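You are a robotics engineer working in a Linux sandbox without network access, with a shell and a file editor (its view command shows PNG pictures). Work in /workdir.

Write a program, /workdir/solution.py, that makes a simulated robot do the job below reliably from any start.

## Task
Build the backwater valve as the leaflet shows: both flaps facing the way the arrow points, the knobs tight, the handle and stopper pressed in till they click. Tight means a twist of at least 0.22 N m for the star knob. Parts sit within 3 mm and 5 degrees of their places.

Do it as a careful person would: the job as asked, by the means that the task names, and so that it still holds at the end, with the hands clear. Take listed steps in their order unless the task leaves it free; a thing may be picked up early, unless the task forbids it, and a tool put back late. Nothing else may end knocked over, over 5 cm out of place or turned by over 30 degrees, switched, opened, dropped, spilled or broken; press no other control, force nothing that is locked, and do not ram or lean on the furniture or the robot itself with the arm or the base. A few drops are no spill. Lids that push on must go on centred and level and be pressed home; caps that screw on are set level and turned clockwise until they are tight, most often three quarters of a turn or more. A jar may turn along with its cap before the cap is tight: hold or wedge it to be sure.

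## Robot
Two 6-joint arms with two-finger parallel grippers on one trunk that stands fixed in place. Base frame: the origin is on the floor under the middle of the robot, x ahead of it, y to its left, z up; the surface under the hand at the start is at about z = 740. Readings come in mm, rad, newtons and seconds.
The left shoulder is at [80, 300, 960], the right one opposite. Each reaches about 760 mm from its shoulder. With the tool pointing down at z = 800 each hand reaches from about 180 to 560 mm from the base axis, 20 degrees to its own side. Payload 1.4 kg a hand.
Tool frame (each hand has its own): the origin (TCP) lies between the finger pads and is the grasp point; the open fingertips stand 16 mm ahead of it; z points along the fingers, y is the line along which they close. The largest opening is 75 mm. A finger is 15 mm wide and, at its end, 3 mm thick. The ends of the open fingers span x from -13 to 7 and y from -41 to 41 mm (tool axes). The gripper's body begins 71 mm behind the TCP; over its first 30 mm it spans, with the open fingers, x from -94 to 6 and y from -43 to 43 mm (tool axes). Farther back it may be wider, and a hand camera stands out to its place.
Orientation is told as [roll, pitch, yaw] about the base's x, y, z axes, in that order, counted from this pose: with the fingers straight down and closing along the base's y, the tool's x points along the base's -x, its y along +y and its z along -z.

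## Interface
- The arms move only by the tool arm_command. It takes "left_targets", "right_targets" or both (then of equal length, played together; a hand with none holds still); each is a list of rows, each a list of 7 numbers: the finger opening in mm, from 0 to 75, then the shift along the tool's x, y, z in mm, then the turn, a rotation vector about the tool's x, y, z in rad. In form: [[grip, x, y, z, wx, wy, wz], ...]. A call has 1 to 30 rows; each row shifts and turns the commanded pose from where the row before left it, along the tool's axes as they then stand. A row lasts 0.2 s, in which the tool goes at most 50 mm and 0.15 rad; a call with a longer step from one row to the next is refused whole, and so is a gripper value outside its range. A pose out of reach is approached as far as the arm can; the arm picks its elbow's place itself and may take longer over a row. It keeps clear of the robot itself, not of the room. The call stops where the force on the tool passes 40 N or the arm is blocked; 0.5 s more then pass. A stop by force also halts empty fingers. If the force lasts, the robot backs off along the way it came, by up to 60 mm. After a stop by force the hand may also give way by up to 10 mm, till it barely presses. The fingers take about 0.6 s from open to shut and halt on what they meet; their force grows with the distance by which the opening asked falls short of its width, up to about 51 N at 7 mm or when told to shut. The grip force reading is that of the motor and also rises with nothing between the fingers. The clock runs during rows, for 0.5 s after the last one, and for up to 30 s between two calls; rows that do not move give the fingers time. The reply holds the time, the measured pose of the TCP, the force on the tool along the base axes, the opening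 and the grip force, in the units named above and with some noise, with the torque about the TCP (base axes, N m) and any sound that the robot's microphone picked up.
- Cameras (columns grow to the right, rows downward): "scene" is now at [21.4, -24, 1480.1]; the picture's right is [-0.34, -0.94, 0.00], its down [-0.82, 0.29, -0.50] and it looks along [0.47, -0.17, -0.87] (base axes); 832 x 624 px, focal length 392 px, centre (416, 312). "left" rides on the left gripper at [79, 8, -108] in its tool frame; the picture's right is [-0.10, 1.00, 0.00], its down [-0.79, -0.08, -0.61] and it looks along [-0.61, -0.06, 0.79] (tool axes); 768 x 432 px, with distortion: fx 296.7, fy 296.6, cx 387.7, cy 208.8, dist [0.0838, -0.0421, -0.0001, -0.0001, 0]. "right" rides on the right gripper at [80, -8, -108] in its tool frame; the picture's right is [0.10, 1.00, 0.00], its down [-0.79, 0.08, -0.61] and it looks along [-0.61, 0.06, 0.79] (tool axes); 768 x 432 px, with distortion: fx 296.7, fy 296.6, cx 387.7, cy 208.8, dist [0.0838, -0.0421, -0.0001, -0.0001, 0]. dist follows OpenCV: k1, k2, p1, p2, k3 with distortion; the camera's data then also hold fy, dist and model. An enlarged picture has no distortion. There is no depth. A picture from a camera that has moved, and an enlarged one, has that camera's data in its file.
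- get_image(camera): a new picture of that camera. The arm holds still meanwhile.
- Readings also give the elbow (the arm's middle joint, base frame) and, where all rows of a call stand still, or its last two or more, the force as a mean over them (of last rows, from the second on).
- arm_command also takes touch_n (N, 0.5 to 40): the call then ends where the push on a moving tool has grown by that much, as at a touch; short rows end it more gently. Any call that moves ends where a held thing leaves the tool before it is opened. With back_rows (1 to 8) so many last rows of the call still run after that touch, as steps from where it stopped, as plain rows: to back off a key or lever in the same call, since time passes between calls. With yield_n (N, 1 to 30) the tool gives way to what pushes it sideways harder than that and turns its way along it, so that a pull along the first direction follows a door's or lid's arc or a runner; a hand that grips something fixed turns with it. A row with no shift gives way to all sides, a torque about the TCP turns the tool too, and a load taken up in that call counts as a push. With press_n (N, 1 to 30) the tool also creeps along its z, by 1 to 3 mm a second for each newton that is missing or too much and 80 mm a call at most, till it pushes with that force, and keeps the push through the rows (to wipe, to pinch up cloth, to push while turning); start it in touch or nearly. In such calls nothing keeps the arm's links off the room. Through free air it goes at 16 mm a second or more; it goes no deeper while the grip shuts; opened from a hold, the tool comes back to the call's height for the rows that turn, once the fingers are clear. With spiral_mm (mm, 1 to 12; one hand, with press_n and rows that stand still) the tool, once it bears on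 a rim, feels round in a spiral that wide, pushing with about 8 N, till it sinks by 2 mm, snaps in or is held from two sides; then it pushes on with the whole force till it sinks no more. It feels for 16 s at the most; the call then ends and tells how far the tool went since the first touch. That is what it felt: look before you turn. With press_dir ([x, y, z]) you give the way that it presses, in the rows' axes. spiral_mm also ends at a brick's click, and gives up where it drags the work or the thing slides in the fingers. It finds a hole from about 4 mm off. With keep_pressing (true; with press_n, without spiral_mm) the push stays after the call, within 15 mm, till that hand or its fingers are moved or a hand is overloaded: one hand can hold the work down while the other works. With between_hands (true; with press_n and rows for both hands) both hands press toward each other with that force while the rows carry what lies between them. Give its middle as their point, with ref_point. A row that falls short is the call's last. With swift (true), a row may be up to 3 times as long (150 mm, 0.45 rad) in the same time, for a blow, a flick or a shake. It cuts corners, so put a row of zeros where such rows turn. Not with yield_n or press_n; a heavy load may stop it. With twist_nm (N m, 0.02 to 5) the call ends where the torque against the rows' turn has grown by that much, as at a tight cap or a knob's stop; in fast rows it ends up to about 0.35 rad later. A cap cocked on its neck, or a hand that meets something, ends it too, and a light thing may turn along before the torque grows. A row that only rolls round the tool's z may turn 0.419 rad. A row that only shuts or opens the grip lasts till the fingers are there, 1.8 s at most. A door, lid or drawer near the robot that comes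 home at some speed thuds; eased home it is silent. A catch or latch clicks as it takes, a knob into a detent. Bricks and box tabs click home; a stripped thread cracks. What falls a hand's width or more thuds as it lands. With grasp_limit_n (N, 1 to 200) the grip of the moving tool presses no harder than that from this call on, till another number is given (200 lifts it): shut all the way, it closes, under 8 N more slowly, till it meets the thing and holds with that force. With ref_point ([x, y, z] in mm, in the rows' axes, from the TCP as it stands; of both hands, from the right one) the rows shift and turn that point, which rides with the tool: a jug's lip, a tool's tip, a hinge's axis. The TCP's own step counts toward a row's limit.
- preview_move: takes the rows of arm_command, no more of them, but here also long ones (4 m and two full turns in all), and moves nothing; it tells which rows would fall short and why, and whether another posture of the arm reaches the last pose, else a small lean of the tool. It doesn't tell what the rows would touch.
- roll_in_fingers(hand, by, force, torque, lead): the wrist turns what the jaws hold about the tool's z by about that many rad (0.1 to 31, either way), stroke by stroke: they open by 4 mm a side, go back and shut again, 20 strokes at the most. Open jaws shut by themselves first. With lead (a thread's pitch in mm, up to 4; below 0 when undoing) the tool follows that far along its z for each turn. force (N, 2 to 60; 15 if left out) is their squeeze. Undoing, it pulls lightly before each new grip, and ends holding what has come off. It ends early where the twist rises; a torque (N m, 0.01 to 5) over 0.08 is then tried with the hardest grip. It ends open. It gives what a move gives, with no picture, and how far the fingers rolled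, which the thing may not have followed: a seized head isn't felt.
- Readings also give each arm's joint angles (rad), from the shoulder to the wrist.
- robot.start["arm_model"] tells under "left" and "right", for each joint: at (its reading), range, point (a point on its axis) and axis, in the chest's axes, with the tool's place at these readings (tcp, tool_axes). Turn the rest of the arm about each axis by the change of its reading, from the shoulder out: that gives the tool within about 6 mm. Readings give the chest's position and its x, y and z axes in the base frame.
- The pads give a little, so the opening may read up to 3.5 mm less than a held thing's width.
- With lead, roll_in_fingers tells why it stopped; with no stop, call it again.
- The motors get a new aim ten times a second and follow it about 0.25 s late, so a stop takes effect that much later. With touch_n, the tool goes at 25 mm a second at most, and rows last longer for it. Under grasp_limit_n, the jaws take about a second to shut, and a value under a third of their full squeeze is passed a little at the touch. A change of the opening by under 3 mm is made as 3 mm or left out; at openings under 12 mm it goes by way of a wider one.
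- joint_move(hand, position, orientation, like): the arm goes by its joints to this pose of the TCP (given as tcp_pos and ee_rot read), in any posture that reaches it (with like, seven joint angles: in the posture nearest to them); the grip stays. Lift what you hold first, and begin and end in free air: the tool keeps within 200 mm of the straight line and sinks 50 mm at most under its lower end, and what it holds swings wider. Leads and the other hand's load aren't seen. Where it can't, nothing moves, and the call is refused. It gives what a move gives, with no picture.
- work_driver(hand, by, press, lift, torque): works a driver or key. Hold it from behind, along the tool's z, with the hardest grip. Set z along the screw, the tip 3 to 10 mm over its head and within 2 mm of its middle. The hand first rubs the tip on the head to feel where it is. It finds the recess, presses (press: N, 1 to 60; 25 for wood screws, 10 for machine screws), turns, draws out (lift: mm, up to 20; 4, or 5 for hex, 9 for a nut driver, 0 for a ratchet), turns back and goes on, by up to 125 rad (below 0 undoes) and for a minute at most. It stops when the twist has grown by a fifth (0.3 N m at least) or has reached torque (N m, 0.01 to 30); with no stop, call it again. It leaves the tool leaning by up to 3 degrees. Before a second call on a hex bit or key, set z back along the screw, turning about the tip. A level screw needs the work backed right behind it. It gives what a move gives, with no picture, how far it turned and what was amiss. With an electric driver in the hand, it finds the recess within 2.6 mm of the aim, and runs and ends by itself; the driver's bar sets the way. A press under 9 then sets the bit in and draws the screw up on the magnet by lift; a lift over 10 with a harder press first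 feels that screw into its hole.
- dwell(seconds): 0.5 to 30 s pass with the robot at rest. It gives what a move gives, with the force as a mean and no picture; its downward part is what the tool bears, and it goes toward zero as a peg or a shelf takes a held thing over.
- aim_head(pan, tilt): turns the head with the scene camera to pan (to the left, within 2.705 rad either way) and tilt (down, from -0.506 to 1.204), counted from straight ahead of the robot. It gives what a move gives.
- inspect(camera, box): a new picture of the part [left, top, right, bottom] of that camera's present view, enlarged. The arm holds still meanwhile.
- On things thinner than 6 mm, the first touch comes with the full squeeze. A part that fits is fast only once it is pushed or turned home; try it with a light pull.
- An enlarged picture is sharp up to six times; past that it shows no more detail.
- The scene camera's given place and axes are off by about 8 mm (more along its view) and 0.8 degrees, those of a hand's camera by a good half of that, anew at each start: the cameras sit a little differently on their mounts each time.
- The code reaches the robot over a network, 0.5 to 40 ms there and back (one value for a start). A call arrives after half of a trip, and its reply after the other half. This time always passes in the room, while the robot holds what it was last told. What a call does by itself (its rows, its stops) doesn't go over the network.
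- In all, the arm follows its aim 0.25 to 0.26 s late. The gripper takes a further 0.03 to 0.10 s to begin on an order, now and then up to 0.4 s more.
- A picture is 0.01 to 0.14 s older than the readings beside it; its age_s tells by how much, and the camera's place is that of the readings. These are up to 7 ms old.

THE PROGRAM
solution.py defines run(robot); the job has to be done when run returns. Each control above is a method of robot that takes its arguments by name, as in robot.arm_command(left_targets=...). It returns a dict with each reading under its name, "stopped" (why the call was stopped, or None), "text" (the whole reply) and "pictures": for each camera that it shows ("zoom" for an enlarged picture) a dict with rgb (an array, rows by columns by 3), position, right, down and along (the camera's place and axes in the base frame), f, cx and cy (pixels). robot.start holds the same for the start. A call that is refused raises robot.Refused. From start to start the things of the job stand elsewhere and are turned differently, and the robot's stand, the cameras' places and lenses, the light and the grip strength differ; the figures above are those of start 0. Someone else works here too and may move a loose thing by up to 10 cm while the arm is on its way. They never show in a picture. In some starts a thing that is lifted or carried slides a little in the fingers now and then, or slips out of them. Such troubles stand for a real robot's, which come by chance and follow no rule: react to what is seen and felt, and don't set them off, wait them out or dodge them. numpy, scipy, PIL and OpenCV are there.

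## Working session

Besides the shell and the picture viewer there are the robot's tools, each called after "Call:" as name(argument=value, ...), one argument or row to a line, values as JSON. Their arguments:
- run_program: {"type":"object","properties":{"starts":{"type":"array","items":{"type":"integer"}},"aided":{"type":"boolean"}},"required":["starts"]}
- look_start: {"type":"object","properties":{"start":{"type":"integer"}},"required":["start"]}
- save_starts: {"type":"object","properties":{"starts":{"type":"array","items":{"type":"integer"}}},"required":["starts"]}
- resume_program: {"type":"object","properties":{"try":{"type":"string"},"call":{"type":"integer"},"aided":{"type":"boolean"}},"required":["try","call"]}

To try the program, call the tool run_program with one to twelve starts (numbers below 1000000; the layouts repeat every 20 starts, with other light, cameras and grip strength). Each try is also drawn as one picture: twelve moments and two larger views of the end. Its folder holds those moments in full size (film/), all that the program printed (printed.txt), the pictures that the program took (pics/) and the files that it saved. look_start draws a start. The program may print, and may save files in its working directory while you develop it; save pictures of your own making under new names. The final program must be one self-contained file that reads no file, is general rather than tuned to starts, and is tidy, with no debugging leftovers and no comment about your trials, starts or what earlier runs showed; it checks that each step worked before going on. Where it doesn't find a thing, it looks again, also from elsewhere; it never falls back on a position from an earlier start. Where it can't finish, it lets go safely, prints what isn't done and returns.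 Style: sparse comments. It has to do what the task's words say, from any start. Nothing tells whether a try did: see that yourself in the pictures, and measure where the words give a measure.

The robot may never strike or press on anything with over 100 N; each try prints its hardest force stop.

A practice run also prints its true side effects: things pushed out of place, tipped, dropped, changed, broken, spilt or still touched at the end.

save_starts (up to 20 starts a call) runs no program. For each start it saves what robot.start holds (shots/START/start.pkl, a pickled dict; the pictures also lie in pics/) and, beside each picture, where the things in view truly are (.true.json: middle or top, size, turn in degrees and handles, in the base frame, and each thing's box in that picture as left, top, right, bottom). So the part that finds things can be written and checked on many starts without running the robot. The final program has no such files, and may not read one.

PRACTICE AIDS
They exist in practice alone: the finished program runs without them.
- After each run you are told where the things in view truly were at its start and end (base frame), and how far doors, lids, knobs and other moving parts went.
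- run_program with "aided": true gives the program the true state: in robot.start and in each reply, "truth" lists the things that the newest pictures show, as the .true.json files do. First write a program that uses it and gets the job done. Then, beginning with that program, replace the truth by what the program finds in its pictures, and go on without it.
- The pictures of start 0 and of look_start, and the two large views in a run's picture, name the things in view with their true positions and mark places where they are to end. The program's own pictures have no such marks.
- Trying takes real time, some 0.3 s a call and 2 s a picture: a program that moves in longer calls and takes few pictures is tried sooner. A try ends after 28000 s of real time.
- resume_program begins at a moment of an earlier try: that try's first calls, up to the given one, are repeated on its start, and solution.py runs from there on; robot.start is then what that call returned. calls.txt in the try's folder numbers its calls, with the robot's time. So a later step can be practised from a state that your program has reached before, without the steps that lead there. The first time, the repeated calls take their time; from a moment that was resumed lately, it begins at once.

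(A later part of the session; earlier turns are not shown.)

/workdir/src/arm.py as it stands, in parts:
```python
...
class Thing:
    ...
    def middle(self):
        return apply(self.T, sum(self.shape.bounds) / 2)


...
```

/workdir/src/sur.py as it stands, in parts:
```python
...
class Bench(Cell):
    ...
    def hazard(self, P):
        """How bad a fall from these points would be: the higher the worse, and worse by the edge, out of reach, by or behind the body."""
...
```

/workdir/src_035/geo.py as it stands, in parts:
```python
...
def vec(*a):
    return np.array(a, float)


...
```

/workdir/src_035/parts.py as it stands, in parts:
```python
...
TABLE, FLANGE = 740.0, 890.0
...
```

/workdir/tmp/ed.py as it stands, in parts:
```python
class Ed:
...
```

```bash
cd /workdir && cat src/sur.py
```

```text
# ---------------------------------------------------------------- finding things

NEEDED = [name for name in SORTS if name not in ("leaflet", "block")]


def padded(view, mm):
    """The view with what stands in its way made larger."""
    view = copy.copy(view)
    view.blocks = {name: (shape, T, grow + mm) for name, (shape, T, grow) in view.blocks.items()}
    return view


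def right_way_round(sort, fit, view):
    """The fit, or the same turned end for end, whichever shows the sort's marks better."""
    if sort.marks is None:
        return fit
    axis = UP if tilt_of(fit.T) < 0.1 and sort is GATE_SORT else fit.T[:3, 2]
    fits = [fit_edges(sort.shape, turned(fit.T, rot(a * axis), fit.T[:3, 3]), [view], AT_REST, 5, spacing=3) for a in (0, math.pi)]
    return max(fits, key=lambda f: f.support + fit_edges(sort.marks, f.T, [view], [0.5] * 3 + [0.003] * 3, 3, spacing=3).support)


def brightness(points, view):
    u, v = view.project(points[view.sees(points)]).astype(int).T
    return np.median(view.rgb[v, u].max(1)) if len(u) else 64


def shows_hole(T, view):
    """The block is wood on wood like the stands, but has a dark hole in its top."""
    hole, top = (apply(T, np.c_[circle(0, 0, radius, 12), [BLOCK.bounds[1][2]] * 12]) for radius in (3, 14))
    return view.sees(hole).all() and brightness(hole, view) < 0.5 * brightness(top, view)


def coloured(sort, T, view, share):
    painted = 0.75 if sort.shape is HANDLE else 1.0
    return sort.colour == "other" or view.share(sort.shape, T, view.colour(sort.colour))[1] > share * painted


class Bench(Cell):
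    def __init__(self, robot):
        super().__init__(robot)
        self.body = self.top = self.unseen = self.before = None

    def missing(self, names=SORTS):
        return [name for name in names if name not in self.things]

    def margin(self, P):
        """How far points lie inside the bench's edge."""
        if self.top is None:
            return np.full(np.shape(P)[:-1], np.inf)
        T, half = self.top
        return (half - np.abs(apply(inv(T), P)[..., :2])).min(-1)

    def hazard(self, P):
        """How bad a fall from these points would be: the higher the worse, and worse by the edge, out of reach, by or behind the body."""
        def by_body(P, within):
            return np.clip(1 - (np.abs(apply(inv(self.body.T), P)[..., :2]) - (150, 90)).max(-1) / within, 0, 1)

        def out_of_reach(arm):
            way = (arm.kin.base - P) * (1, 1, 0)
            far = np.linalg.norm(way, axis=-1)
            return np.clip(far / 100 - 5, 0, 2) + by_body(P + 150 * way / far[..., None], 30)

        fall, by_edge = np.maximum(P[..., 2] - TABLE, 0) / 130, np.clip((110 - self.margin(P)) / 35, 0, 5)
        return fall ** 2 + (by_body(P, 70) + np.minimum(*map(out_of_reach, self.arms)) + by_edge) * (0.3 + fall)

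    def traces(self, sort, view, mask):
        """The mask's patches on the bench that have about the sort's size, each with its place and radius."""
        level = apply(sort.rests[0][0], sum(sort.shape.bounds) / 2)[2]
        for pixels in patches(mask & view.whole(self.margin(view.floor(level)[0]) > 15)):
            W = view.on_plane(pixels, level)
            centre = (W.min(0) + W.max(0)) / 2
            if 0.15 < len(pixels) / view.pixels(centre, 1.0) ** 2 / sort.area < 6 and np.linalg.norm(centre[:2]) < 1300:
                yield pixels, centre, np.ptp(W, axis=0).max() / 2

    def guesses(self, sort, view):
        """Fits of the sort to the patches of its colour that nothing known explains, the best first."""
        seen, size, fits = view.whole(padded(view, 3).floor(TABLE)[1]), np.ptp(sort.shape.bounds, axis=0).max() / 2, []
        for _, centre, extent in self.traces(sort, view, view.colour(sort.colour) & seen):
            radius = min(abs(extent - size) + 0.5 * size + 5, 220)
            fits += sweep(sort.shape, sort.rests, view, seen, centre, radius, 4)[:1 + (sort is GATE_SORT)]
        return sorted((fit for fit in fits if fit.support > 0.3), key=lambda fit: -fit.support * fit.count / (fit.count + 5))

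    def racked(self):
        return [self.things[name] for name in GATES if self.stands(name, 10)]

    def stands(self, name, level):
        return name in self.things and abs(self.things[name].T[2, 3] - TABLE - level) < 5 and tilt_of(self.things[name].T) < 0.1

    def beside(self, sort, view):
        """Steel mirrors the bench and may show no colour of its own, so the rack's other slot is always worth a look."""
        places = [gate.T @ pose((x, 0, 0)) for gate in self.racked() for x in (-70, 70) if sort is GATE_SORT]
        fits = [fit_edges(GATE, T, [view], AT_REST, 5, spacing=3) for T in places]
        return sorted((fit for fit in fits if fit.count > 30), key=lambda fit: -fit.support)

    def confirm(self, name, sort, camera, guess):
        """Takes a close look at a guess; returns the thing if it is there."""
        thing = Thing(name, sort.shape, guess.T)
        view = camera.look(thing.corners(), 25)
        fits = sweep(sort.shape, sort.rests, view, view.whole(view.floor(TABLE)[1]), thing.middle(), 22)
        fits.append(fit_edges(sort.shape, guess.T, [view], AT_REST, 12, thing.middle(), spacing=3))
        fit = max(fits, key=lambda f: f.support + 0.7 * view.overlap(sort.shape, f.T, sort.colour, thing.middle()))
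        return self.accept(name, fit, view, ON_BENCH)

    def accept(self, name, fit, view, play):
        sort = SORTS[name]
        fit = right_way_round(sort, fit, view)
        thing = Thing(name, sort.shape, fit.T @ pose(3 * UP, rx(math.pi)) if sort.shape is GASKET and fit.T[2, 2] < 0 else fit.T, play)
        thing.view, points = view if sort is GATE_SORT else None, apply(fit.T, sort.shape.cloud)
        clash = any(t.shape.clearance(apply(inv(t.T), points)) < -4 + 2 * (t.shape is sort.shape)
                    for t in self.things.values() if t.shape not in (RACK, REST))
        like = shows_hole(fit.T, view) if sort.shape is BLOCK else coloured(sort, fit.T, view, 0.5)
        if fit.support > sort.support and fit.count > 40 and view.sees(points).mean() > 0.3 and like and not clash:
            return thing

    def resting_gap(self, points):
        return min(points[:, 2].min() - TABLE, *(shape.clearance(apply(inv(T), points), within=20) for shape, T in self.obstacles()))

    def bedded(self, shape, fit, view):
        """The fit, moved along the line of sight until it lies on the bench or on something known."""
        ray, points = unit(fit.centre - view.T[:3, 3]), apply(fit.T, shape.cloud)
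        by = min(range(-60, 61, 2), key=lambda by: abs(self.resting_gap(points + by * ray)) + abs(by) * math.dist(*shape.bounds) / 800)
        loose = np.linalg.inv(np.diag([9, 9, 0.2, 0.01, 0.01, 0.01]))
        return fit_edges(shape, shifted(fit.T, by * ray), [view], loose, 8, fit.centre + by * ray, spacing=3)

    def rummage(self, name, camera, wide):
        """Looks for a fallen thing, any way up and also on others, where the bench is bare or the picture has changed."""
        sort, seen = SORTS[name], wide.whole(padded(wide, 3).floor(TABLE)[1])
        shape, size, new = sort.shape, math.dist(*sort.shape.bounds) / 2, seen
        tints = {GATE: ["grey"], KNOB: ["dark", "yellow"]}.get(shape, [sort.colour])
        if camera is self.head:
            unlike = [thing.name for thing in self.things.values() if thing.shape is not shape]
            new = (np.linalg.norm(wide.tone - self.before.tone, axis=2) > 0.2) & wide.whole(padded(wide.without(*unlike), 3).floor(TABLE)[1])
        found = widened((new | seen) & wide.colour(tints[0]), 1 + 2 * (shape is GASKET))
        for pixels, centre, _ in sorted(self.traces(sort, wide, found), key=lambda trace: -new[tuple(trace[0].T[::-1])].sum())[:3]:
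            middles = [wide.on_plane(wide.project(centre), TABLE + z) for z in (25, 75, 150) if TABLE + z + size < wide.T[2, 3]]
            view, patch = camera.look(middles or centre, 1.5 * size), 0 * found
            patch[tuple(pixels.T[::-1])] = 1
            mask, core = (view.enlarged(wide, part) * np.any([*map(view.colour, tints)], 0) for part in (new | seen, patch))

            def merit(fit):
                in_sight, on_mask = view.share(shape, fit.T, mask)
                return fit.support * min(1, in_sight / 0.3) + on_mask * (view.silhouette(shape, fit.T) & core).sum() / (core.sum() + 1)

            loose = sorted((fit for middle in middles for fit in tumble(shape, view, mask, middle, 5)), key=merit)[-5:]
            fits = [(merit(fit) + 0.08, fit) for fit in sweep(shape, sort.rests, view, widened(mask, 25), centre, 0.7 * size)]
            for fit in (self.bedded(shape, fit, view) for fit in loose):
                fits.append((merit(fit) - abs(self.resting_gap(apply(fit.T, shape.cloud))) / 30, fit))
            best, fit = max(fits, key=lambda option: option[0], default=(0, None))
            thing = best > 1.0 and self.accept(name, fit, view, FALLEN)
            if thing:
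                return thing

    def review(self, view, names):
        """Forgets the things that should show in this view and don't."""
        for thing in [self.things[name] for name in names if name in self.things]:
            rest = view.without(thing.name)
            if padded(rest, 3).sees(apply(thing.T, thing.shape.cloud)).mean() > 0.6:
                fit = find_edges(thing.shape, thing.T, [rest], [4, 4, 1, 0.005, 0.005, 0.04], spacing=3)
                if fit.support < 0.4 or not coloured(SORTS[thing.name], fit.T, rest, 0.45):
                    del self.things[thing.name]

    def find(self, name, camera, view):
        sort = SORTS[name]
        for guess in self.beside(sort, view) + self.guesses(sort, view)[:3]:
            thing = self.confirm(name, sort, camera, guess)
            if thing:
                return thing

    def scan(self, camera, doubted=()):
        """Looks for whatever is missing with this camera, from where it is."""
        view, barren = camera.look(), []
        self.review(view, doubted)
        new_gate = self.missing(GATES)
        for name in (name for name in self.missing() if not any(SORTS[name] is sort for sort in barren)):
            view.blocks = self.blocks(camera.name)
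            thing = self.before and name in NEEDED and self.rummage(name, camera, view) or self.find(name, camera, view)
            if thing:
                self.things[name] = thing
            else:
                barren.append(SORTS[name])
        if new_gate and all(name in self.things and self.things[name].view for name in GATES):
            self.tell_gates_apart()
        self.add_stands()
        view.blocks = self.blocks(camera.name)
        self.unseen = self.unseen[~padded(view, 12).sees(self.unseen) | ~view.inside(view.project(self.unseen), 20)]
        for thing in self.things.values():
            self.unseen = self.unseen[thing.shape.distance(apply(inv(thing.T), self.unseen)) > 15]

    def tell_gates_apart(self):
        """Judges each gate again, with the other known to stand in the way; the lighter one is the steel one."""
        gates, found = [self.things[name] for name in GATES], []
        for gate, other in (gates, gates[::-1]):
            view = gate.view.without(*GATES)
            view.blocks[other.name] = (GATE, other.T, 0.5)
            T = right_way_round(GATE_SORT, Fit(gate.T), view).T
            found.append((brightness(apply(T, GATE.cloud), view), T, gate.view))
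        for gate, (_, T, view) in zip(gates, sorted(found, key=lambda f: -f[0])):
            gate.T, gate.view = T, view

    def add_stands(self):
        """The rack and the gasket's rest are known by what stands in them."""
        gates = self.racked()
        if len(gates) == 2:
            self.things["rack"] = Thing("rack", RACK, pose((*(gates[0].T + gates[1].T)[:2, 3] / 2, TABLE), rz(yaw_of(gates[0].T))))
        if self.stands("gasket", 16):
            self.things["rest"] = Thing("rest", REST, shifted(self.things["gasket"].T, -16 * UP))

    def forget_views(self):
        T, half = self.top
        cells = apply(T, [(x, y, 12) for x, y in itertools.product(*(np.arange(25 - h, h - 20, 25) for h in half))])
        self.unseen = cells[np.min([np.linalg.norm((cells - arm.kin.base)[:, :2], axis=1) for arm in self.arms], 0) < 780]

    def uncover(self):
        """Swings an arm, high up, out of the head's way to what it has not seen; tells whether that was worth it."""
        def gain(arm, q):
            view = self.head.sight()
            view.blocks.update(arm.blocks(q))
            return padded(view, 12).sees(self.unseen).sum()

        options = [(arm, arm.folded(outward, forward)) for arm in self.arms for outward in (-0.1, 0.4, 0.9, 1.4, 1.9) for forward in (0, 0.7)]
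        arm, q = max(options, key=lambda option: gain(*option))
        if gain(arm, q) < 8:
            return False
        arm.travel(q, 50)
        self.scan(self.head)
        return True

    def peer(self):
        """Looks with a hand's camera where no camera has seen the bench yet; tells whether there was such a view."""
        options = []
        for target in self.rng.permutation(self.unseen)[:10]:
            for arm in (arm for arm in self.arms if not arm.held):
                for q in itertools.islice(self.viewpoints(arm, target, (260, 420), (0.6, 1), self.obstacles(arm), 55, 600), 4):
                    view = arm.sight(arm.place(q) @ arm.mount)
                    view.blocks[arm.name] = (arm.shape(camera=False), arm.place(q), 1.5)
                    near = np.linalg.norm(self.unseen - view.T[:3, 3], axis=1) < 520
                    options.append(((padded(view, 12).sees(self.unseen) & view.inside(view.project(self.unseen), 30) & near).sum(), arm, q))
        gain, arm, q = max(options, key=lambda option: option[0], default=(0, None, None))
        if gain:
            arm.travel(q, 50)
            self.scan(arm)
        return gain > 0

    def search(self, names, by_hand=True):
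        for look, tries in ((self.uncover, 3), (self.peer, 8 * by_hand)):
            for _ in range(tries):
                if not self.missing(names) or not look():
                    break
        self.park()

    def park(self):
        for arm in self.arms:
            arm.retire()

    def free_places(self, thing):
        """Poses in which the thing may be laid down on the bench, within reach."""
        (T, half), obstacles, found = self.top, self.obstacles(without=[thing]), []
        for u in self.rng.uniform(-1, 1, (4000 * (thing.shape not in (GATE, GASKET)), 3)):
            P = pose(apply(T, (*(u[:2] * half), -TABLE)), rz(math.pi * u[2])) @ SORTS[thing.name].rests[0][0]
            if min(math.dist(P[:2, 3], arm.kin.base[:2]) for arm in self.arms) < 620 and len(found) < 500:
                points = apply(P, thing.shape.cloud)
                if self.margin(points).min() > 25 and all(shape.clearance(apply(inv(O), points)) > 18 for shape, O in obstacles):
                    found.append(P)
        if thing.shape is GASKET and "rest" in self.things:
            found += [self.things["rest"].T @ pose(16 * UP, rz(a)) for a in (0, math.pi)]
        return found

    # ---- the first looks

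    def stow(self):
        for arm in self.arms:
            T = arm.place()
            tilt = rot(0.3 * np.cross(unit((T[:3, 3] - arm.kin.base) * (1, 1, 0)), UP))
            arm.glide(shifted(turned(T, tilt, T[:3, 3]), 130 * UP), 120)
            arm.travel(arm.folded(-arm.q[0] * arm.kin.sign))
            arm.retire()

    def find_body(self):
        """Finds the bolted body, and corrects the head's camera so that the body is level at its height."""
        pan, tilt = self.head.home
        for outward, (more_pan, more_tilt) in itertools.product((1.2, 1.9, 0.2), ((0, 0), (0.6, -0.1), (-0.6, -0.1))):
            for arm in self.arms:
                if abs(arm.q[0] - arm.folded(outward)[0]) > 0.1:
                    arm.travel(arm.folded(outward))
            self.head.turn(pan + more_pan, tilt + more_tilt)
            wide = self.head.look()
            for guess in self.guesses(BODY_SORT, wide)[:2]:
                view = self.head.look(apply(guess.T, np.concatenate(BODY.corners)), 25)
                fit = right_way_round(BODY_SORT, find_edges(BODY, guess.T, [view], [8, 8, 10, 0.015, 0.015, 0.03]), view)
                fit = fit_edges(BODY, fit.T, [view], [30, 30, 30, 0.03, 0.03, 0.1], 8, spacing=3)
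                if fit.support > BODY_SORT.support and fit.count > 200:
                    level = turned(np.eye(4), rot(np.cross(fit.T[:3, 2], UP)), view.T[:3, 3])
                    level[2, 3] += FLANGE - (level @ fit.T)[2, 3]
                    self.head.fix, wide.T = inv(self.head.given) @ level @ view.T, level @ wide.T
                    body = Thing("body", BODY, pose((level @ fit.T)[:3, 3], rz(yaw_of(level @ fit.T))))
                    self.measure_bench(wide, body)
                    self.body = self.things["body"] = body
                    return
        raise Trouble("the valve body was not found")

    def measure_bench(self, view, body):
        pieces = [view.on_plane(pixels, TABLE)[:, :2] for pixels in patches(view.colour("wood") & view.whole(view.floor(TABLE)[1]), 7)]
        pieces = [P for P in pieces if len(P) > 300 and np.linalg.norm(P - body.T[:2, 3], axis=1).min() < 520]
        if not pieces:
            raise Trouble("the bench was not made out")
        middle, size, turn = cv2.minAreaRect(np.concatenate(pieces).astype(np.float32))
        self.top = pose((*middle, TABLE), rz(rad(turn))), vec(*size) / 2

    def survey(self):
        if self.body is None:
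            self.stow()
            self.find_body()
        self.forget_views()
        self.scan(self.head)
        self.search(SORTS, by_hand=False)
        for arm in self.arms:
            if len(arm.sightings) < 4:
                self.calibrate(arm)
            arm.retire()
        self.search(SORTS)
        if self.missing(NEEDED):
            raise Trouble("not found: " + ", ".join(self.missing(NEEDED)))

    # ---- getting the arms right

    def viewpoints(self, arm, target, distances, slopes, obstacles, room=55.0, tries=4000):
        """Postures from which the hand's camera looks down on the target, at these distances (mm) and slopes."""
        heading = math.atan2(*(target - arm.kin.base)[1::-1])
        for u in self.rng.uniform(-1, 1, (tries, 6)):
            R = tool_axes(heading + 1.7 * u[0], 0.45 + 0.9 * u[1], u[2])
            ray = unit(arm.mount[:3, :3] @ vec(0.45 * u[3], -0.34 + 0.12 * u[4], 1))
            if slopes[0] < -(R @ ray)[2] < slopes[1]:
                q, margin = arm.joints_for(pose(target - R @ (arm.mount[:3, 3] + ray * np.interp(u[5], (-1, 1), distances)), R))
                if margin > 0.12 and arm.room(q, obstacles) > room:
                    yield q

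    def near_views(self, arm, target, nearest, slope, obstacles, room, count):
        """So many viewpoints: from close by, and from farther off if there are too few of those."""
        found = []
        for k in range(3):
            distances = (nearest + 150 * k, nearest + 150 * (k + 1))
            found += itertools.islice(self.viewpoints(arm, target, distances, (slope * 0.75 ** k, 1), obstacles, room), count - len(found))
            if len(found) > count / 2:
                break
        return found

    def body_views(self, arm, count):
        """Postures, as different as can be, from which the hand's camera sees the body."""
        found = self.near_views(arm, apply(self.body.T, (0, 0, -30)), 265, 0.45, self.obstacles(arm), 55, 80)
        chosen = [min(found, key=lambda q: abs(q[4]) + abs(q[5]))] if found else []
        while len(chosen) < min(count, len(found)):
            chosen.append(max(found, key=lambda q: min(np.linalg.norm((q - c) * vec(1, 1.5, 1.5, 1, 1, 0.6)) for c in chosen)))
        tour = chosen[:1]
        for _ in chosen[1:]:
            tour.append(min((q for q in chosen if not any(q is t for t in tour)), key=lambda q: np.abs(q - tour[-1]).max()))
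        return tour

    def sight_body(self, arm, view, doubt):
        """Corrects the arm's errors by how the body shows in its view."""
        view, T = view.without("body"), self.body.T
        loose = doubt * vec(1, 1, 1, 0.004, 0.004, 0.004)
        fit = find_edges(BODY, T, [view], loose, arm.place()[:3, 3], 5)
        if fit.support > 0.4 and fit.count > 100:
            fit = fit_edges(BODY, fit.T, [view], 3 * loose, 5, arm.place()[:3, 3], spacing=4)
            arm.learn(T, fit)

    def sight_fingers(self, arm, view):
        """Corrects the camera's place on the hand by how the open fingers show; tells whether they did."""
        view = view.without(*view.blocks)
        view.T = arm.mount
        fit = find_edges(finger_outline(), np.eye(4), [view], [4, 4, 4, 0.002, 0.002, 0.002], spacing=3)
        if fit.support > 0.7:
            arm.mount = arm.mount_prior = shifted(arm.mount, TIPS - apply(fit.T, TIPS))
            arm.mount_sizes[:3] = 0.5
        return fit.support > 0.7

    def calibrate(self, arm):
        fingers = False
        for q in self.body_views(arm, 8):
            arm.travel(q, 50)
            fingers = fingers or self.sight_fingers(arm, arm.look(apply(arm.place(), finger_outline().corners[0]), 6))
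            known = len(arm.sightings)
            view = arm.look(self.body.corners(), 40 if known < 2 else 10)
            self.sight_body(arm, view, 12 if known < 1 else 7 if known < 3 else 4)
        if len(arm.sightings) < 4:
            raise Trouble(f"the {arm.name} hand's camera does not make out the body")
```

```bash
cd /workdir && cat src/arm.py src/hand.py
```

```text
# ---------------------------------------------------------------- arms and cameras

HANDS = ("left", "right")
STAND = Shape().box(-300, 158, -430, 430, 0, 925, False).box(-120, 90, -90, 90, 900, 1560, False)
SHELF = Shape().box(-60, 153, -403, 403, 890, 915, False)
# Expected sizes of an arm's errors: joint offsets, sag, play, and where it stands from the work.
ERROR_SIZES = np.r_[[0.03] * 5, 0.06, 1e-6, 0.001, 0.002, 0.004, 0.006, 0.006, 1e-6, 0.004, 0.004, 0.004, 0.004, 0.015,
                    15, 15, 1.5, 0.003, 0.003, 0.015]
SHARPEST = 4.0  # pixels per mm worth having
SPRINGS = vec(250, 250, 250, 15, 15, 15) * 1000  # N mm per rad
BACK_OFF = 60.0
BALL = spread_out(Rotation.random(2000, 0).apply(UP), 120)
ON_BENCH, FALLEN = (8, 8, 2.5, 0.01, 0.01, 0.1), (8, 8, 4, 0.05, 0.05, 0.1)  # how far a thing may be off its known pose


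class Trouble(Exception):
    """A step that did not work."""


class Thing:
    def __init__(self, name, shape, T, play=ON_BENCH):
        self.name, self.shape, self.T, self.play = name, shape, T, play
        self.view, self.home, self.missed = None, None, []

    def corners(self):
        return apply(self.T, np.concatenate(self.shape.corners))

    def middle(self):
        return apply(self.T, sum(self.shape.bounds) / 2)


class Camera:
    def __init__(self, cell, name):
        self.cell, self.name = cell, name
        self.wide = cell.robot.start["pictures"][name]

    def sight(self, T=None):
        """An empty view from where the camera is, or from T."""
        view = copy.copy(self.blank)
        view.T, view.blocks = self.pose() if T is None else T, self.cell.blocks(self.name)
        return view

    def blank(self):
        return View(self.wide)

    def look(self, points=None, margin=0.0):
        """A new picture: the whole, or the part that holds the points and a margin (mm) round them."""
        box = None if points is None else self.box(np.atleast_2d(points), margin)
        if box is None:
            picture = self.cell.call("get_image", camera=self.name)["pictures"][self.name]
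        else:
            picture = self.cell.call("inspect", camera=self.name, box=box)["pictures"]["zoom"]
        view = View(picture, self.pose())
        view.blocks = self.cell.blocks(self.name)
        return view

    def box(self, points, margin):
        view = self.sight()
        depth = apply(inv(view.T), points)[:, 2:]
        if depth.min() < 30:
            return None
        uv, pad = view.project(points), margin * view.f / depth
        low, high = np.clip((uv - pad).min(0), 0, view.size), np.clip((uv + pad).max(0), 0, view.size)
        share = max(((high - low) / view.size).max(), 1 / 6, view.f / depth.mean() / SHARPEST)
        if share > 0.85:
            return None
        size = np.round(view.size * share)
        corner = np.round(np.clip((low + high - size) / 2, 0, view.size - size))
        return [int(v) for v in (*corner, *(corner + size))]


class Head(Camera):
    def __init__(self, cell):
        super().__init__(cell, "scene")
        self.given, self.fix = camera_pose(self.wide), np.eye(4)
        self.home = self.angles = tuple(cell.robot.start["head pan, tilt"])

    def pose(self):
        return self.given @ self.fix

    def turn(self, pan, tilt):
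        if (pan, tilt) != self.angles:
            self.cell.call("aim_head", pan=float(pan), tilt=float(tilt))
            self.angles = (pan, tilt)
            self.given = camera_pose(self.cell.call("get_image", camera="scene")["pictures"]["scene"])


class Arm(Camera):
    """Poses are true ones, unless they are called read or aim: those are as the motors tell them."""

    def __init__(self, cell, hand):
        super().__init__(cell, hand)
        self.kin = Kinematics(cell.robot.start, hand)
        self.take(cell.robot.start)
        self.aim, self.grip = self.read, OPEN
        self.errors, self.sightings = np.zeros(len(ERROR_SIZES)), []
        self.mount = self.mount_prior = inv(self.read) @ camera_pose(self.wide)
        self.mount_sizes = vec(4, 4, 4, 0.007, 0.007, 0.007)
        self.held, self.hold, self.grasp, self.taken, self.local = None, None, np.eye(4), np.eye(4), np.eye(4)
        self.sure, self.askew = None, False

    def folded(self, outward, forward=0.0):
        """A posture that keeps the hand high over all that may stand on the bench."""
        return vec(-outward * self.kin.sign, forward - 0.3, 1.7 - forward, 1.2, 0, 0)

    def take(self, reply):
        h = self.name
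        if h + "_tcp_pos" in reply:
            self.read = pose(reply[h + "_tcp_pos"], Rotation.from_euler("xyz", reply[h + "_ee_rot"]).as_matrix() @ DOWN_POSE)
            self.q = self.kin.solve(self.read)[0]
            self.opening = float(reply[h + "_opening"])
            self.force, self.torque = vec(*reply[h + "_contact_force"]), vec(*reply[h + "_ft_torque"])

    # ---- what the joints' errors do

    def bend(self, q, e):
        load = self.kin.load(q)
        return e[:6] + e[6:12] * load + e[12:18] * np.tanh(load / 0.1)

    def footing(self, e):
        """Where the arm stands, with the correction that holds near its present posture."""
        return self.local @ twisted(np.eye(4), e[18:24], self.kin.base)

    def place(self, q=None, errors=None):
        q, e = self.q if q is None else q, self.errors if errors is None else errors
        return self.footing(e) @ self.kin.forward(q + self.bend(q, e))

    def pose(self):
        return self.place() @ self.mount

    def joints_for(self, T):
        """The motors' angles for a tool pose, and their margin from the limits."""
        true, margin = self.kin.solve(inv(self.footing(self.errors)) @ T)
        if margin < -0.4:
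            return true, margin
        q = true - self.bend(true - self.errors[:6], self.errors)
        return q, min(self.kin.margin(q), margin + 0.05 if true[2] > FORE_BEND else margin)

    def margins(self, T):
        """The same margin, roughly, for many poses."""
        q, margin = self.kin.solve(inv(self.footing(self.errors)) @ T)
        motors = self.kin.margin(q - self.bend(vec(0, 0.7, 1.1, 0.6, 0, 0), self.errors))
        return np.where(q[..., 2] > FORE_BEND, np.minimum(motors, margin + 0.05), margin)

    def aim_for(self, T, force=None, at=None):
        """With a force: the aim at which the springy joints push so at a point, while the tool is held at T."""
        q = self.joints_for(T)[0]
        if force is not None:
            q = q + self.kin.levers(q, apply(inv(T), at)) @ force / SPRINGS
        return self.kin.forward(np.clip(q, self.kin.low + 0.005, self.kin.high - 0.005))

    def learn(self, T, fit):
        """Takes in how a thing known to be at T was seen from here; the fit turns about the tool."""
        slop = np.diag(vec(0.7, 0.7, 0.7, 0.002, 0.002, 0.002) ** 2)
        weight = np.linalg.cholesky(np.linalg.inv(2 * fit.spread() + slop)).T
        self.sightings.append((self.q, T @ inv(fit.T) @ self.pose(), weight))
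        sizes = np.r_[ERROR_SIZES, self.mount_sizes]

        def misfit(x):
            out, mount = [x / sizes], twisted(self.mount_prior, x[-6:], TIPS)
            for q, camera, weight in self.sightings:
                tool = self.place(q, x)
                r = weight @ twist_between(camera, tool @ mount, tool[:3, 3])
                out.append(r / (1 + r @ r / 25) ** 0.25)
            return np.concatenate(out)

        x, steps = np.r_[self.errors, twist_between(self.mount_prior, self.mount, TIPS)], np.diag(sizes / 100)
        for _ in range(3):
            r = misfit(x)
            x = x - steps @ np.linalg.lstsq(np.array([misfit(x + d) - r for d in steps]).T, r, rcond=None)[0]
        self.errors, self.mount = x[:-6], twisted(self.mount_prior, x[-6:], TIPS)

    # ---- room

    def shape(self, opening=None, camera=True):
        opening = self.opening if opening is None else opening
        return hand_shape(self.name if camera else None, 2 * round(opening / 2))

    def links(self, q):
        """The shoulder, the elbow, the forearm's two ends, the wrist, and the motor that stands out there."""
        q = q + self.errors[:6]
        shoulder, elbow, pitch, wrist = self.kin.chain(q)[0] + self.errors[18:21]
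        inward = [(rz(q[0]) @ ry(q[1:k].sum()))[:, 0] for k in (3, 4)]
        return np.array([shoulder, elbow, elbow - 60 * inward[0], pitch, wrist, wrist - 58 * inward[1]])

    def bodies(self, q=None, opening=None):
        q = self.q if q is None else q
        return [(self.shape(opening), self.place(q)), (link_shape(self.links(q)), np.eye(4))]

    def blocks(self, q):
        hand, links = self.bodies(q)
        return {self.name: (*hand, 2.5 if self.sightings else 12.0), self.name + " arm": (*links, 5.0)}

    def load(self):
        """The held thing's points in tool axes; of one that sits askew, a ball round where it may have swung to."""
        if self.held:
            points = apply(self.grasp, self.held.shape.cloud)
            return TIPS + 0.85 * BALL * np.linalg.norm(points - TIPS, axis=1).max() if self.askew else points

    def room(self, q, obstacles, opening=None, load=None):
        """How far the arm, its hand and a load (points in tool axes) stay from the obstacles and the table."""
        hand, balls = self.shape(opening).cloud, link_balls(self.links(q))
        points = np.r_[apply(self.place(q), hand if load is None else np.r_[hand, load]), balls[:, :3]]
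        radius = np.r_[np.zeros(len(points) - len(balls)), balls[:, 3]]
        return min([(points[:, 2] - radius).min() - TABLE] +
                   [shape.clearance(apply(inv(T), points), radius) for shape, T in obstacles])

    def room_at(self, T, obstacles, opening=None, load=None):
        q, margin = self.joints_for(T)
        return self.room(q, obstacles, opening, load) if margin > -0.015 else -100.0

    def way_out(self, T, obstacles, opening=None):
        """The best direction to draw the open hand back in, and its room; a stretched arm misreads forces, so that counts as little room."""
        ways = [unit(up * UP - T[:3, 2]) for up in (1, 0, 9)]
        ways += [unit(way + 0.45 * rz(a)[:, 0]) for way in ways[::2] for a in np.arange(8) * math.pi / 4]
        best = (ways[0], -math.inf)
        for way in ways:
            room = 12 * (self.joints_for(shifted(T, BACK_OFF * way))[0][2] - FORE_BEND) - 1
            for by, more in ((BACK_OFF, -4), (30, 0), (12, 1), (21, 0), (5, 2), (42, 0)):
                room = min(room, self.room_at(shifted(T, by * way), obstacles, opening) + more) if room > best[1] else room
            best = max(best, (way, room), key=lambda option: option[1])
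            if best[1] > 4.5:
                break
        return best

    # ---- moving

    def send(self, aims, **options):
        """Returns why the move was cut short, if it was."""
        aims = list(aims)
        while aims:
            rows, last = [], self.aim
            while aims and len(rows) < 30:
                d, a = gap(last, aims[0])
                n = int(max(d / 48, a / 0.147)) + 1
                before, last = last, aims.pop(0) if n == 1 else blend(last, aims[0], 1 / n)
                step = inv(before) @ last
                rows.append([float(v) for v in (self.grip, *step[:3, 3], *rotvec(step))])
            reply = self.cell.call("arm_command", **{self.name + "_targets": rows}, **options)
            self.aim = self.read if reply["stopped"] or "out of reach" in reply["text"] else last
            if reply["stopped"]:
                return reply["stopped"]

    def travel(self, goal, want=25.0):
        """To a tool pose or to joint angles, round what is in the way."""
        self.local, self.sure = np.eye(4), None
        if goal.ndim == 2:
            goal, margin = self.joints_for(goal)
            if margin < -0.03:
                raise Trouble(f"out of the {self.name} arm's reach")
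        legs = self.held and Route(self, goal, want / 3, 0.05).low_and_level()
        legs = legs or Route(self, goal, want, 0.2).around() or Route(self, goal, want / 2, 0.05).around()
        if not legs:
            raise Trouble(f"no clear way for the {self.name} arm")
        self.aim, aims = self.read, [aim for leg in legs for aim in self.paced(np.array(leg))]
        stop = self.send(aims + aims[-1:])
        if stop:
            raise Trouble(f"the {self.name} arm was stopped on its way: {stop}")

    def paced(self, leg):
        """A row's aim after another along the postures: slower with a load, at both ends and near the full stretch."""
        stride, swing = (22, 0.07) if self.held else (38, 0.115)
        fine = np.concatenate([np.linspace(a, b, int(length(a, b) / 8) + 1, endpoint=False) for a, b in zip(leg, leg[1:])] + [leg[-1:]])
        poses = self.kin.forwards(fine)[1]
        rows = [max(d / stride, turn / swing, 1e-6) for d, turn in map(gap, poses, poses[1:])] / np.clip(fine[1:, 2] + 0.1, 0.5, 1)
        clock = np.r_[0, np.cumsum(rows)]
        k = np.arange(math.ceil(clock[-1]) + 5)
        speed = np.cumsum(np.minimum(np.minimum(k + 1, k[::-1] + 1) / 6, 1))
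        at = np.transpose([np.interp(clock[-1] * speed / speed[-1], clock, joint) for joint in fine.T])
        return list(self.kin.forwards(at)[1])

    def glide(self, T, speed=80.0, **options):
        """In a straight line, at this speed (mm/s)."""
        start, goal = self.aim, self.aim_for(T)
        (d, a), way = gap(start, goal), goal[:3, 3] - start[:3, 3]
        n = math.ceil(max(d / (0.2 * speed), a / min(0.12, 0.0012 * speed), 0.5))
        stop = self.send([blend(start, goal, k / n) for k in range(1, n + 1)] + [goal], **options)
        if stop and "on the row's line" in stop:
            self.aim = blend(start, goal, np.clip((self.read - start)[:3, 3] @ way / (d * d + 1e-6), 0, 1))
        return stop

    def settle(self, T, within, points=(TIPS, (0, 0, -30)), tries=4, most=25.0):
        """Takes out what the soft joints leave of a move, as it shows at these points (tool axes); returns what is left."""
        goal = self.aim_for(T)
        for k in range(tries + 1):
            off = np.linalg.norm((apply(self.read, points) - apply(goal, points)) * (1, 1, 0.5), axis=1).max()
            if off < within or off > most or k == tries or np.linalg.norm(self.force) > 12:
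                self.aim = blend(goal, self.read, 0.5)
                return off
            self.aim = blend(goal, self.read, 0.7 if k else 1.0)
            if self.send([goal, goal]):
                return math.inf

    def fingers(self, opening):
        self.grip = float(np.clip(opening, 0, OPEN))
        self.send([self.aim] * 2)

    def retire(self):
        rest = self.folded(0 if self.held else 1.2)
        if np.abs(self.q - rest).max() > 0.1:
            self.travel(rest)


class Cell:
    """The robot and what is known of the things round it."""

    def __init__(self, robot):
        self.robot, self.things, self.heard, self.rng = robot, {}, "", np.random.default_rng(0)
        self.arms = [Arm(self, hand) for hand in HANDS]
        self.head = Head(self)

    def call(self, tool, **arguments):
        try:
            reply = getattr(self.robot, tool)(**arguments)
        except self.robot.Refused as why:
            raise Trouble(f"the robot refused a call: {why}")
        self.heard += " ".join(line for line in reply["text"].splitlines() if "heard" in line)
        for arm in self.arms:
            arm.take(reply)
        for arm in self.arms:
            if arm.held and not -4.5 < arm.opening - arm.hold.width < 6:
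                lost, arm.held = self.things.pop(arm.held.name), None
                raise Trouble(f"the {lost.name} slipped out of the fingers")
            if arm.held:
                arm.held.T = arm.place() @ arm.grasp
        return reply

    def other(self, arm):
        return self.arms[arm is self.arms[0]]

    def obstacles(self, arm=None, without=()):
        """With an arm: what it has to keep clear of now. Without: what stands on the bench."""
        skip = [*without, *([arm.held] if arm else [a.held for a in self.arms])]
        found = [(STAND, np.eye(4))] + [(t.shape, t.T) for t in self.things.values() if t not in skip]
        return found + (self.other(arm).bodies() if arm else [])

    def blocks(self, camera):
        found = {"shelf": (SHELF, np.eye(4), 5.0), **{t.name: (t.shape, t.T, 0.5) for t in self.things.values()}}
        for arm in self.arms:
            found.update({arm.name: (arm.shape(camera=False), arm.place(), 1.5)} if arm.name == camera else arm.blocks(arm.q))
        return found


# ---------------------------------------------------------------- the hands

FINGER_LEVELS = [(16, -5, 2.8), (13, -9, 3.2), (-17, -30, 6.3), (-34, -41, 13.2), (-46, -50, 19), (-52, -60, 25), (-62, -92, 27)]
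OPEN = 75.0
TIPS = vec(0, 0, 12)
CAMERA_SIDE = {"left": 8.0, "right": -8.0}


@functools.lru_cache(None)
def hand_shape(hand, opening):
    """In tool axes; with no hand named, without the camera."""
    s = Shape()
    for side in (-1, 1):
        for levels in (FINGER_LEVELS[:3], FINGER_LEVELS[2:5], FINGER_LEVELS[4:]):
            s.hull([(x, side * (opening / 2 + y), z) for z, back, thick in levels for x in (back, 6.5) for y in (0, thick)])
    wide = max(opening / 2 + 27, 45)
    s.box(-94, 10, -wide, wide, -80, -60, False).box(-95, 12, -44.5, 44.5, -101, -80, False)
    s.solid(circle(-44, 0, 32, 12), -205, -100)
    underside = np.zeros((0, 3))
    if hand:
        y = CAMERA_SIDE[hand]
        camera = pose((89, y, -120), ry(-0.657))
        underside = apply(camera, list(itertools.product([13], (-9, -3, 3, 9), (-9, -3, 3, 9))))
        s.hull([(x, y + d, z + e) for x, z in ((-15, -135), (88, -121)) for d in (-7, 7) for e in (-7, 7)])
        s.hull(list(itertools.product((-13, 13), repeat=3)), camera)
    z = np.arange(16.0, -18, -3)
    back, thick = (np.interp(-z, [-level[0] for level in FINGER_LEVELS], [level[k] for level in FINGER_LEVELS]) for k in (1, 2))
    rim = np.r_[np.c_[back, thick, z], np.c_[0 * z + 6.5, thick, z], [(x, 2.8, 16) for x in (-2, 1, 4)]]
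    s.cloud = np.concatenate([s.cloud, underside] + [(rim * (1, k, 1) + (0, opening / 2, 0)) * (1, side, 1) for k in (0, 1) for side in (-1, 1)])
    return s


def finger_outline():
    """The open fingers' edges as the hand's own camera sees them."""
    s, half = Shape(), OPEN / 2
    for side in (-1, 1):
        inner = [(4.2, 15.5), (-7.5, 14), (-12.8, 8), (-19.5, 0), (-25.2, -10), (-31.8, -20), (-40.6, -34)]
        outer = [(3.9, 3.1, 15), (5.4, 3.3, 8), (5.9, 4.4, 0), (5.9, 6.1, -10), (7.9, 6.2, -17), (7.9, 10, -26), (7.9, 14.9, -38)]
        s.path([(x, side * half, z) for x, z in inner]).path([(x, side * (half + y), z) for x, y, z in outer])
        for _ in range(8):
            s.path([(4.2, side * (half + 0.6), 16), (4.2, side * (half + 2), 16)])
    s.corners.append(np.reshape(s.lines, (-1, 3)))
    return s


def link_balls(joints):
    """Balls (centre, radius) that cover the elbow, the forearm, the wrist and its motor."""
    _, elbow, forearm, pitch, wrist, motor = joints
    return np.c_[np.r_[np.linspace(forearm, pitch, 8), [elbow, (pitch + wrist) / 2, wrist, motor]], [42] * 7 + [44, 52, 36, 33, 41]]


def link_shape(joints):
    s = Shape()
    for a, b, r in zip(joints, joints[1:], (58, 55, 48, 45, 44)):
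        s.hull([p + r * unit(vec(*d)) for p in (a, b) for d in itertools.product((-1, 0, 1), repeat=3) if sum(map(abs, d)) in (1, 3)])
    return s
```

```bash
cd /workdir && cat > /tmp/p.py <<'EOF'
exec(open('/workdir/tmp/ed.py').read())
e=Ed('act')
e("""                yield self.hazard(points).mean() + abs(math.dist(points.mean(0)[:2], arm.kin.base[:2]) - 380) / 100 - room / 30, T""",
"""                middle = vec(*points.mean(0)[:2], TABLE + 90)
                yield 3 * self.hazard(middle) + abs(math.dist(middle[:2], arm.kin.base[:2]) - 380) / 100 - min(room, 60) / 30, T""")
EOF
python3 /tmp/p.py; grep -n "3 \* self.hazard(middle)" src/act.py; ./b.sh; cat src/dev.py | head -120; cat tmp/ev.sh
```

```text
244:                yield 3 * self.hazard(middle) + abs(math.dist(middle[:2], arm.kin.base[:2]) - 380) / 100 - min(room, 60) / 30, T
3090 solution.py


# ================================================================ DEV ONLY
import pickle, os, sys, time, traceback, resource
np.set_printoptions(precision=2, suppress=True, linewidth=220)
DEV = dict(calls=0, depth=0, t0=time.time(), cpu=time.process_time(), sim=0, cell=None, truth={}, text='', file=None, pics=0)
def log(*a):
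    if DEV['file'] is None: DEV['file'] = open('log.txt', 'a')
    print(f"{DEV['calls']:4d} {DEV['sim']:5.0f}s", '  ' * DEV['depth'] + ' '.join(str(x) for x in a), file=DEV['file'], flush=True)
def fmt(x): return np.r_[x[:3], np.degrees(x[3:])]
def name_of(o): return next((n for n, v in globals().items() if v is o), 'shape')
def local(T):
    c = DEV['cell']
    return T if c is None or c.body is None else inv(c.body.T) @ T
def brief(o):
    if isinstance(o, (Thing, Camera)): return o.name
    if isinstance(o, np.ndarray) and o.shape == (4, 4):
        T = local(o); return f"<{T[0,3]:.1f},{T[1,3]:.1f},{T[2,3]:.1f} y{deg(yaw_of(T)):.0f} t{deg(tilt_of(T)):.0f}>"
    if isinstance(o, np.ndarray): return str(o.round(2)) if o.size < 8 else '[..]'
    if type(o).__name__ == 'Grip': return f"w{o.width:.0f}({np.round(apply(o.T,(0,0,14))).astype(int).tolist()} {deg(math.acos(max(-1, min(1, -o.T[2,2])))):.0f})".replace(', ', ',')
    if type(o).__name__ == 'Sort': return name_of(o.shape)
    if isinstance(o, Fit): return f"fit{o.support:.2f}/{o.count}"
    if isinstance(o, (float, np.floating)): return f'{o:.2f}'
    if isinstance(o, (list, tuple)): return '(' + ' '.join(map(brief, o[:8])) + ')'
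    if isinstance(o, (str, int, bool, np.bool_, np.integer)) or o is None: return str(o)[:90]
    return '.'
def overlay(name, view, items, sp=4):
    im = view.rgb.copy()
    for k, (s, T) in enumerate(items):
        if s.lines:
            for u, v in view.edges_of(s, T, sp)[1]: im[int(round(v)), int(round(u))] = [(0, 255, 0), (0, 255, 255), (255, 0, 255)][k % 3]
    cv2.imwrite(f"{name}.jpg", im[..., ::-1], [cv2.IMWRITE_JPEG_QUALITY, 90])
class Pk(pickle.Pickler):
    def persistent_id(s, o):
        if o is s.robot: return 'robot'
        if isinstance(o, (Shape, type)) or type(o).__name__ == 'Sort':
            for n, v in globals().items():
                if v is o: return n
class Un(pickle.Unpickler):
    def persistent_load(s, n): return s.robot if n == 'robot' else globals()[n]
def dump(path, o):
    with open(path, 'wb') as f:
        p = Pk(f); p.robot = DEV['cell'].robot; p.dump(o)
def checkpoint(tag):
    keep, DEV['cell'].before = DEV['cell'].before, None; dump(f"state_{DEV['calls']}.pkl", DEV['cell']); DEV['cell'].before = keep; log(f"=== CHECKPOINT {tag} real {time.time() - DEV['t0']:.0f}s cpu {time.process_time() - DEV['cpu']:.0f}s pics {DEV['pics']} rss {resource.getrusage(resource.RUSAGE_SELF).ru_maxrss // 1024} MB")
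def restore(robot, path):
    u = Un(open(path, 'rb')); u.robot = robot; DEV['cell'] = u.load(); DEV['calls'] = int(path.split('_')[-1][:-4])
    return DEV['cell']
def noted(path):
    u = Un(open(path, 'rb')); u.robot = None; d = u.load(); v = d['view']; rgb = cv2.imdecode(v.rgb, 1)
    d['view'] = View(dict(rgb=rgb, f=v.f, cx=v.c[0] + .5, cy=v.c[1] + .5), v.T); d['view'].blocks = v.blocks; d['view'].free = d['view'].free & (rgb.max(2) > 0)
    return d
def note(tag, view, shape, fit, **kw):
    overlay(f"o{DEV['calls']:04d}_{tag}", view, [(shape, fit.T)])
    v = copy.copy(view); v.tone = v.free = None; v.maps = {}; v.rgb = cv2.imencode('.png', view.rgb)[1]
    dump(f"n{DEV['calls']:04d}_{tag}.pkl", dict(view=v, shape=shape, fit=fit, **kw))
def traced(cls, name, after=None, quiet=False):
    if cls is None or not hasattr(cls, name): return
    inner = getattr(cls, name)
    def outer(self, *a, **kw):
        head = f"{getattr(self, 'name', '')[:1].upper()} {name} {' '.join(map(brief, a))} {' '.join(k + '=' + brief(v) for k, v in kw.items())}".strip()
        if not quiet: log(head)
        DEV['depth'] += 1; t = time.process_time()
        try: r = inner(self, *a, **kw)
        except Trouble as e:
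            log('TROUBLE in', name, ':', e); raise
        finally: DEV['depth'] -= 1
        t = time.process_time() - t
        if quiet or r is not None or after: log(head if quiet else '`' + name, '->', brief(r), after(self, r, *a) if after else '', f'cpu {t:.1f}' if t > 1.5 else '')
        return r
    setattr(cls, name, outer)
def status(arm, *_):
    return f"| at {apply(local(arm.place()), (0, 0, 0)).round(1)} lag {(arm.read[:3, 3] - arm.aim[:3, 3]).round(1)} open {arm.opening} F {arm.force.round(0)} Tq {arm.torque}"
_call = Cell.call
def dev_call(self, tool, **kw):
    DEV['calls'] += 1; DEV['cell'] = self; DEV['pics'] += tool in ('inspect', 'get_image')
    robot = self.robot
    class Spy:
        Refused = robot.Refused
        def __getattr__(s, n):
            def f(**k):
                r = getattr(robot, n)(**k); DEV['sim'] = r.get('time_s', DEV['sim']); DEV['text'] = r['text']
                t = r.get('truth') or []
                if t: DEV['truth'] = t.get('things', []) if isinstance(t, dict) else t
                if r.get('stopped'): log('   STOPPED', r['stopped'][:200])
                for line in r['text'].split('\n'):
                    if any(w in line.lower() for w in ('heard', 'out of reach', 'fell short', 'left the')): log('   TEXT', line[:200])
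                return r
            return f
    self.robot = Spy()
    try: return _call(self, tool, **kw)
    finally: self.robot = robot
Cell.call = dev_call
_find_edges = find_edges
def find_edges(shape, T, views, loose, centre=None, *a, **kw):
    fit = _find_edges(shape, T, views, loose, centre, *a, **kw)
    tag = sys._getframe(1).f_code.co_name
    if DEV['cell'] is not None and tag not in ('tumble', '<listcomp>') or DEV['cell'] is not None and sys._getframe(2).f_code.co_name != 'tumble' and tag != 'tumble':
        log(f"~ {tag} {name_of(shape)} sup {fit.support:.2f} n {fit.count} moved", fmt(twist_between(T, fit.T, fit.centre)).round(1))
        note(tag + '_' + name_of(shape), views[0], shape, fit, prior=T, loose=loose)
    return fit
_round = right_way_round
def right_way_round(sort, fit, view):
    f = _round(sort, fit, view)
    log(f"~ way {name_of(sort.shape)} sup {f.support:.2f} n {f.count} share", np.round(view.share(sort.shape, f.T, view.colour(sort.colour)), 2), brief(f.T))
    note('way_' + name_of(sort.shape), view, sort.shape, f)
    return f
def true_check(c):
    for t in c.things.values():
        if t.name in SORTS: log('  thing', t.name, brief(t.T), t.middle().round(1), f'yaw {deg(yaw_of(t.T)):.1f}', getattr(t, 'tone', ''))
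    log('  body', c.body.T[:3, 3].round(1), f'{deg(yaw_of(c.body.T)):.2f}')
for n in ('travel', 'glide', 'settle', 'fingers'): traced(Arm, n, status, True)
for n in ('guesses',): traced(Bench, n, None, True)
for n in ('confirm', 'rummage', 'scan', 'uncover', 'peer', 'search', 'stow', 'find_body', 'review'): traced(Bench, n)
traced(Bench, 'calibrate', lambda c, r, arm: f"errors {np.degrees(arm.errors[:6]).round(1)} {arm.errors[18:21].round(1)} n {len(arm.sightings)}")
traced(Bench, 'survey', lambda c, r: (true_check(c), checkpoint('survey')) and '')
for n in ('grab', 'take', 'lay', 'hand_over', 'line_up', 'put', 'leave', 'clear_off', 'post_watcher', 'locate', 'examine', 'screw', 'press', 'work_in', 'lower', 'start_thread', 'set_down', 'hold_in_place', 'recover', 'give_up', 'fetch', 'look_on_lid', 'fit_strokes', 'check_swing', 'move_aside', 'drag', 'straighten', 'pressing_pose'): traced(globals().get('Job'), n)
traced(globals().get('Job'), 'spot', None, True)
def true_at(c, thing):
    """Truth against the believed middle, corrected by the survey's offset (aided runs only)."""
#!/bin/bash
# ev.sh run [from to] [extra pattern]
awk -v a=${2:-0} -v b=${3:-99999} '$1>=a && $1<=b' /workdir/runs/$1/log.txt | grep -E "PLAN|TROUBLE|STEP|STOPPED|TEXT${4:+|$4}" | grep -v "as much as was asked" | sed -E 's/ +/ /g; s/ Tq \[[^]]*\]//; s/stopped in row [0-9]+ \([a-z]+ hand\): //; s/; the commanded pose.*//; s/ -> None//; s/ cpu [0-9.]+//' | cut -c1-${W:-190}
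```

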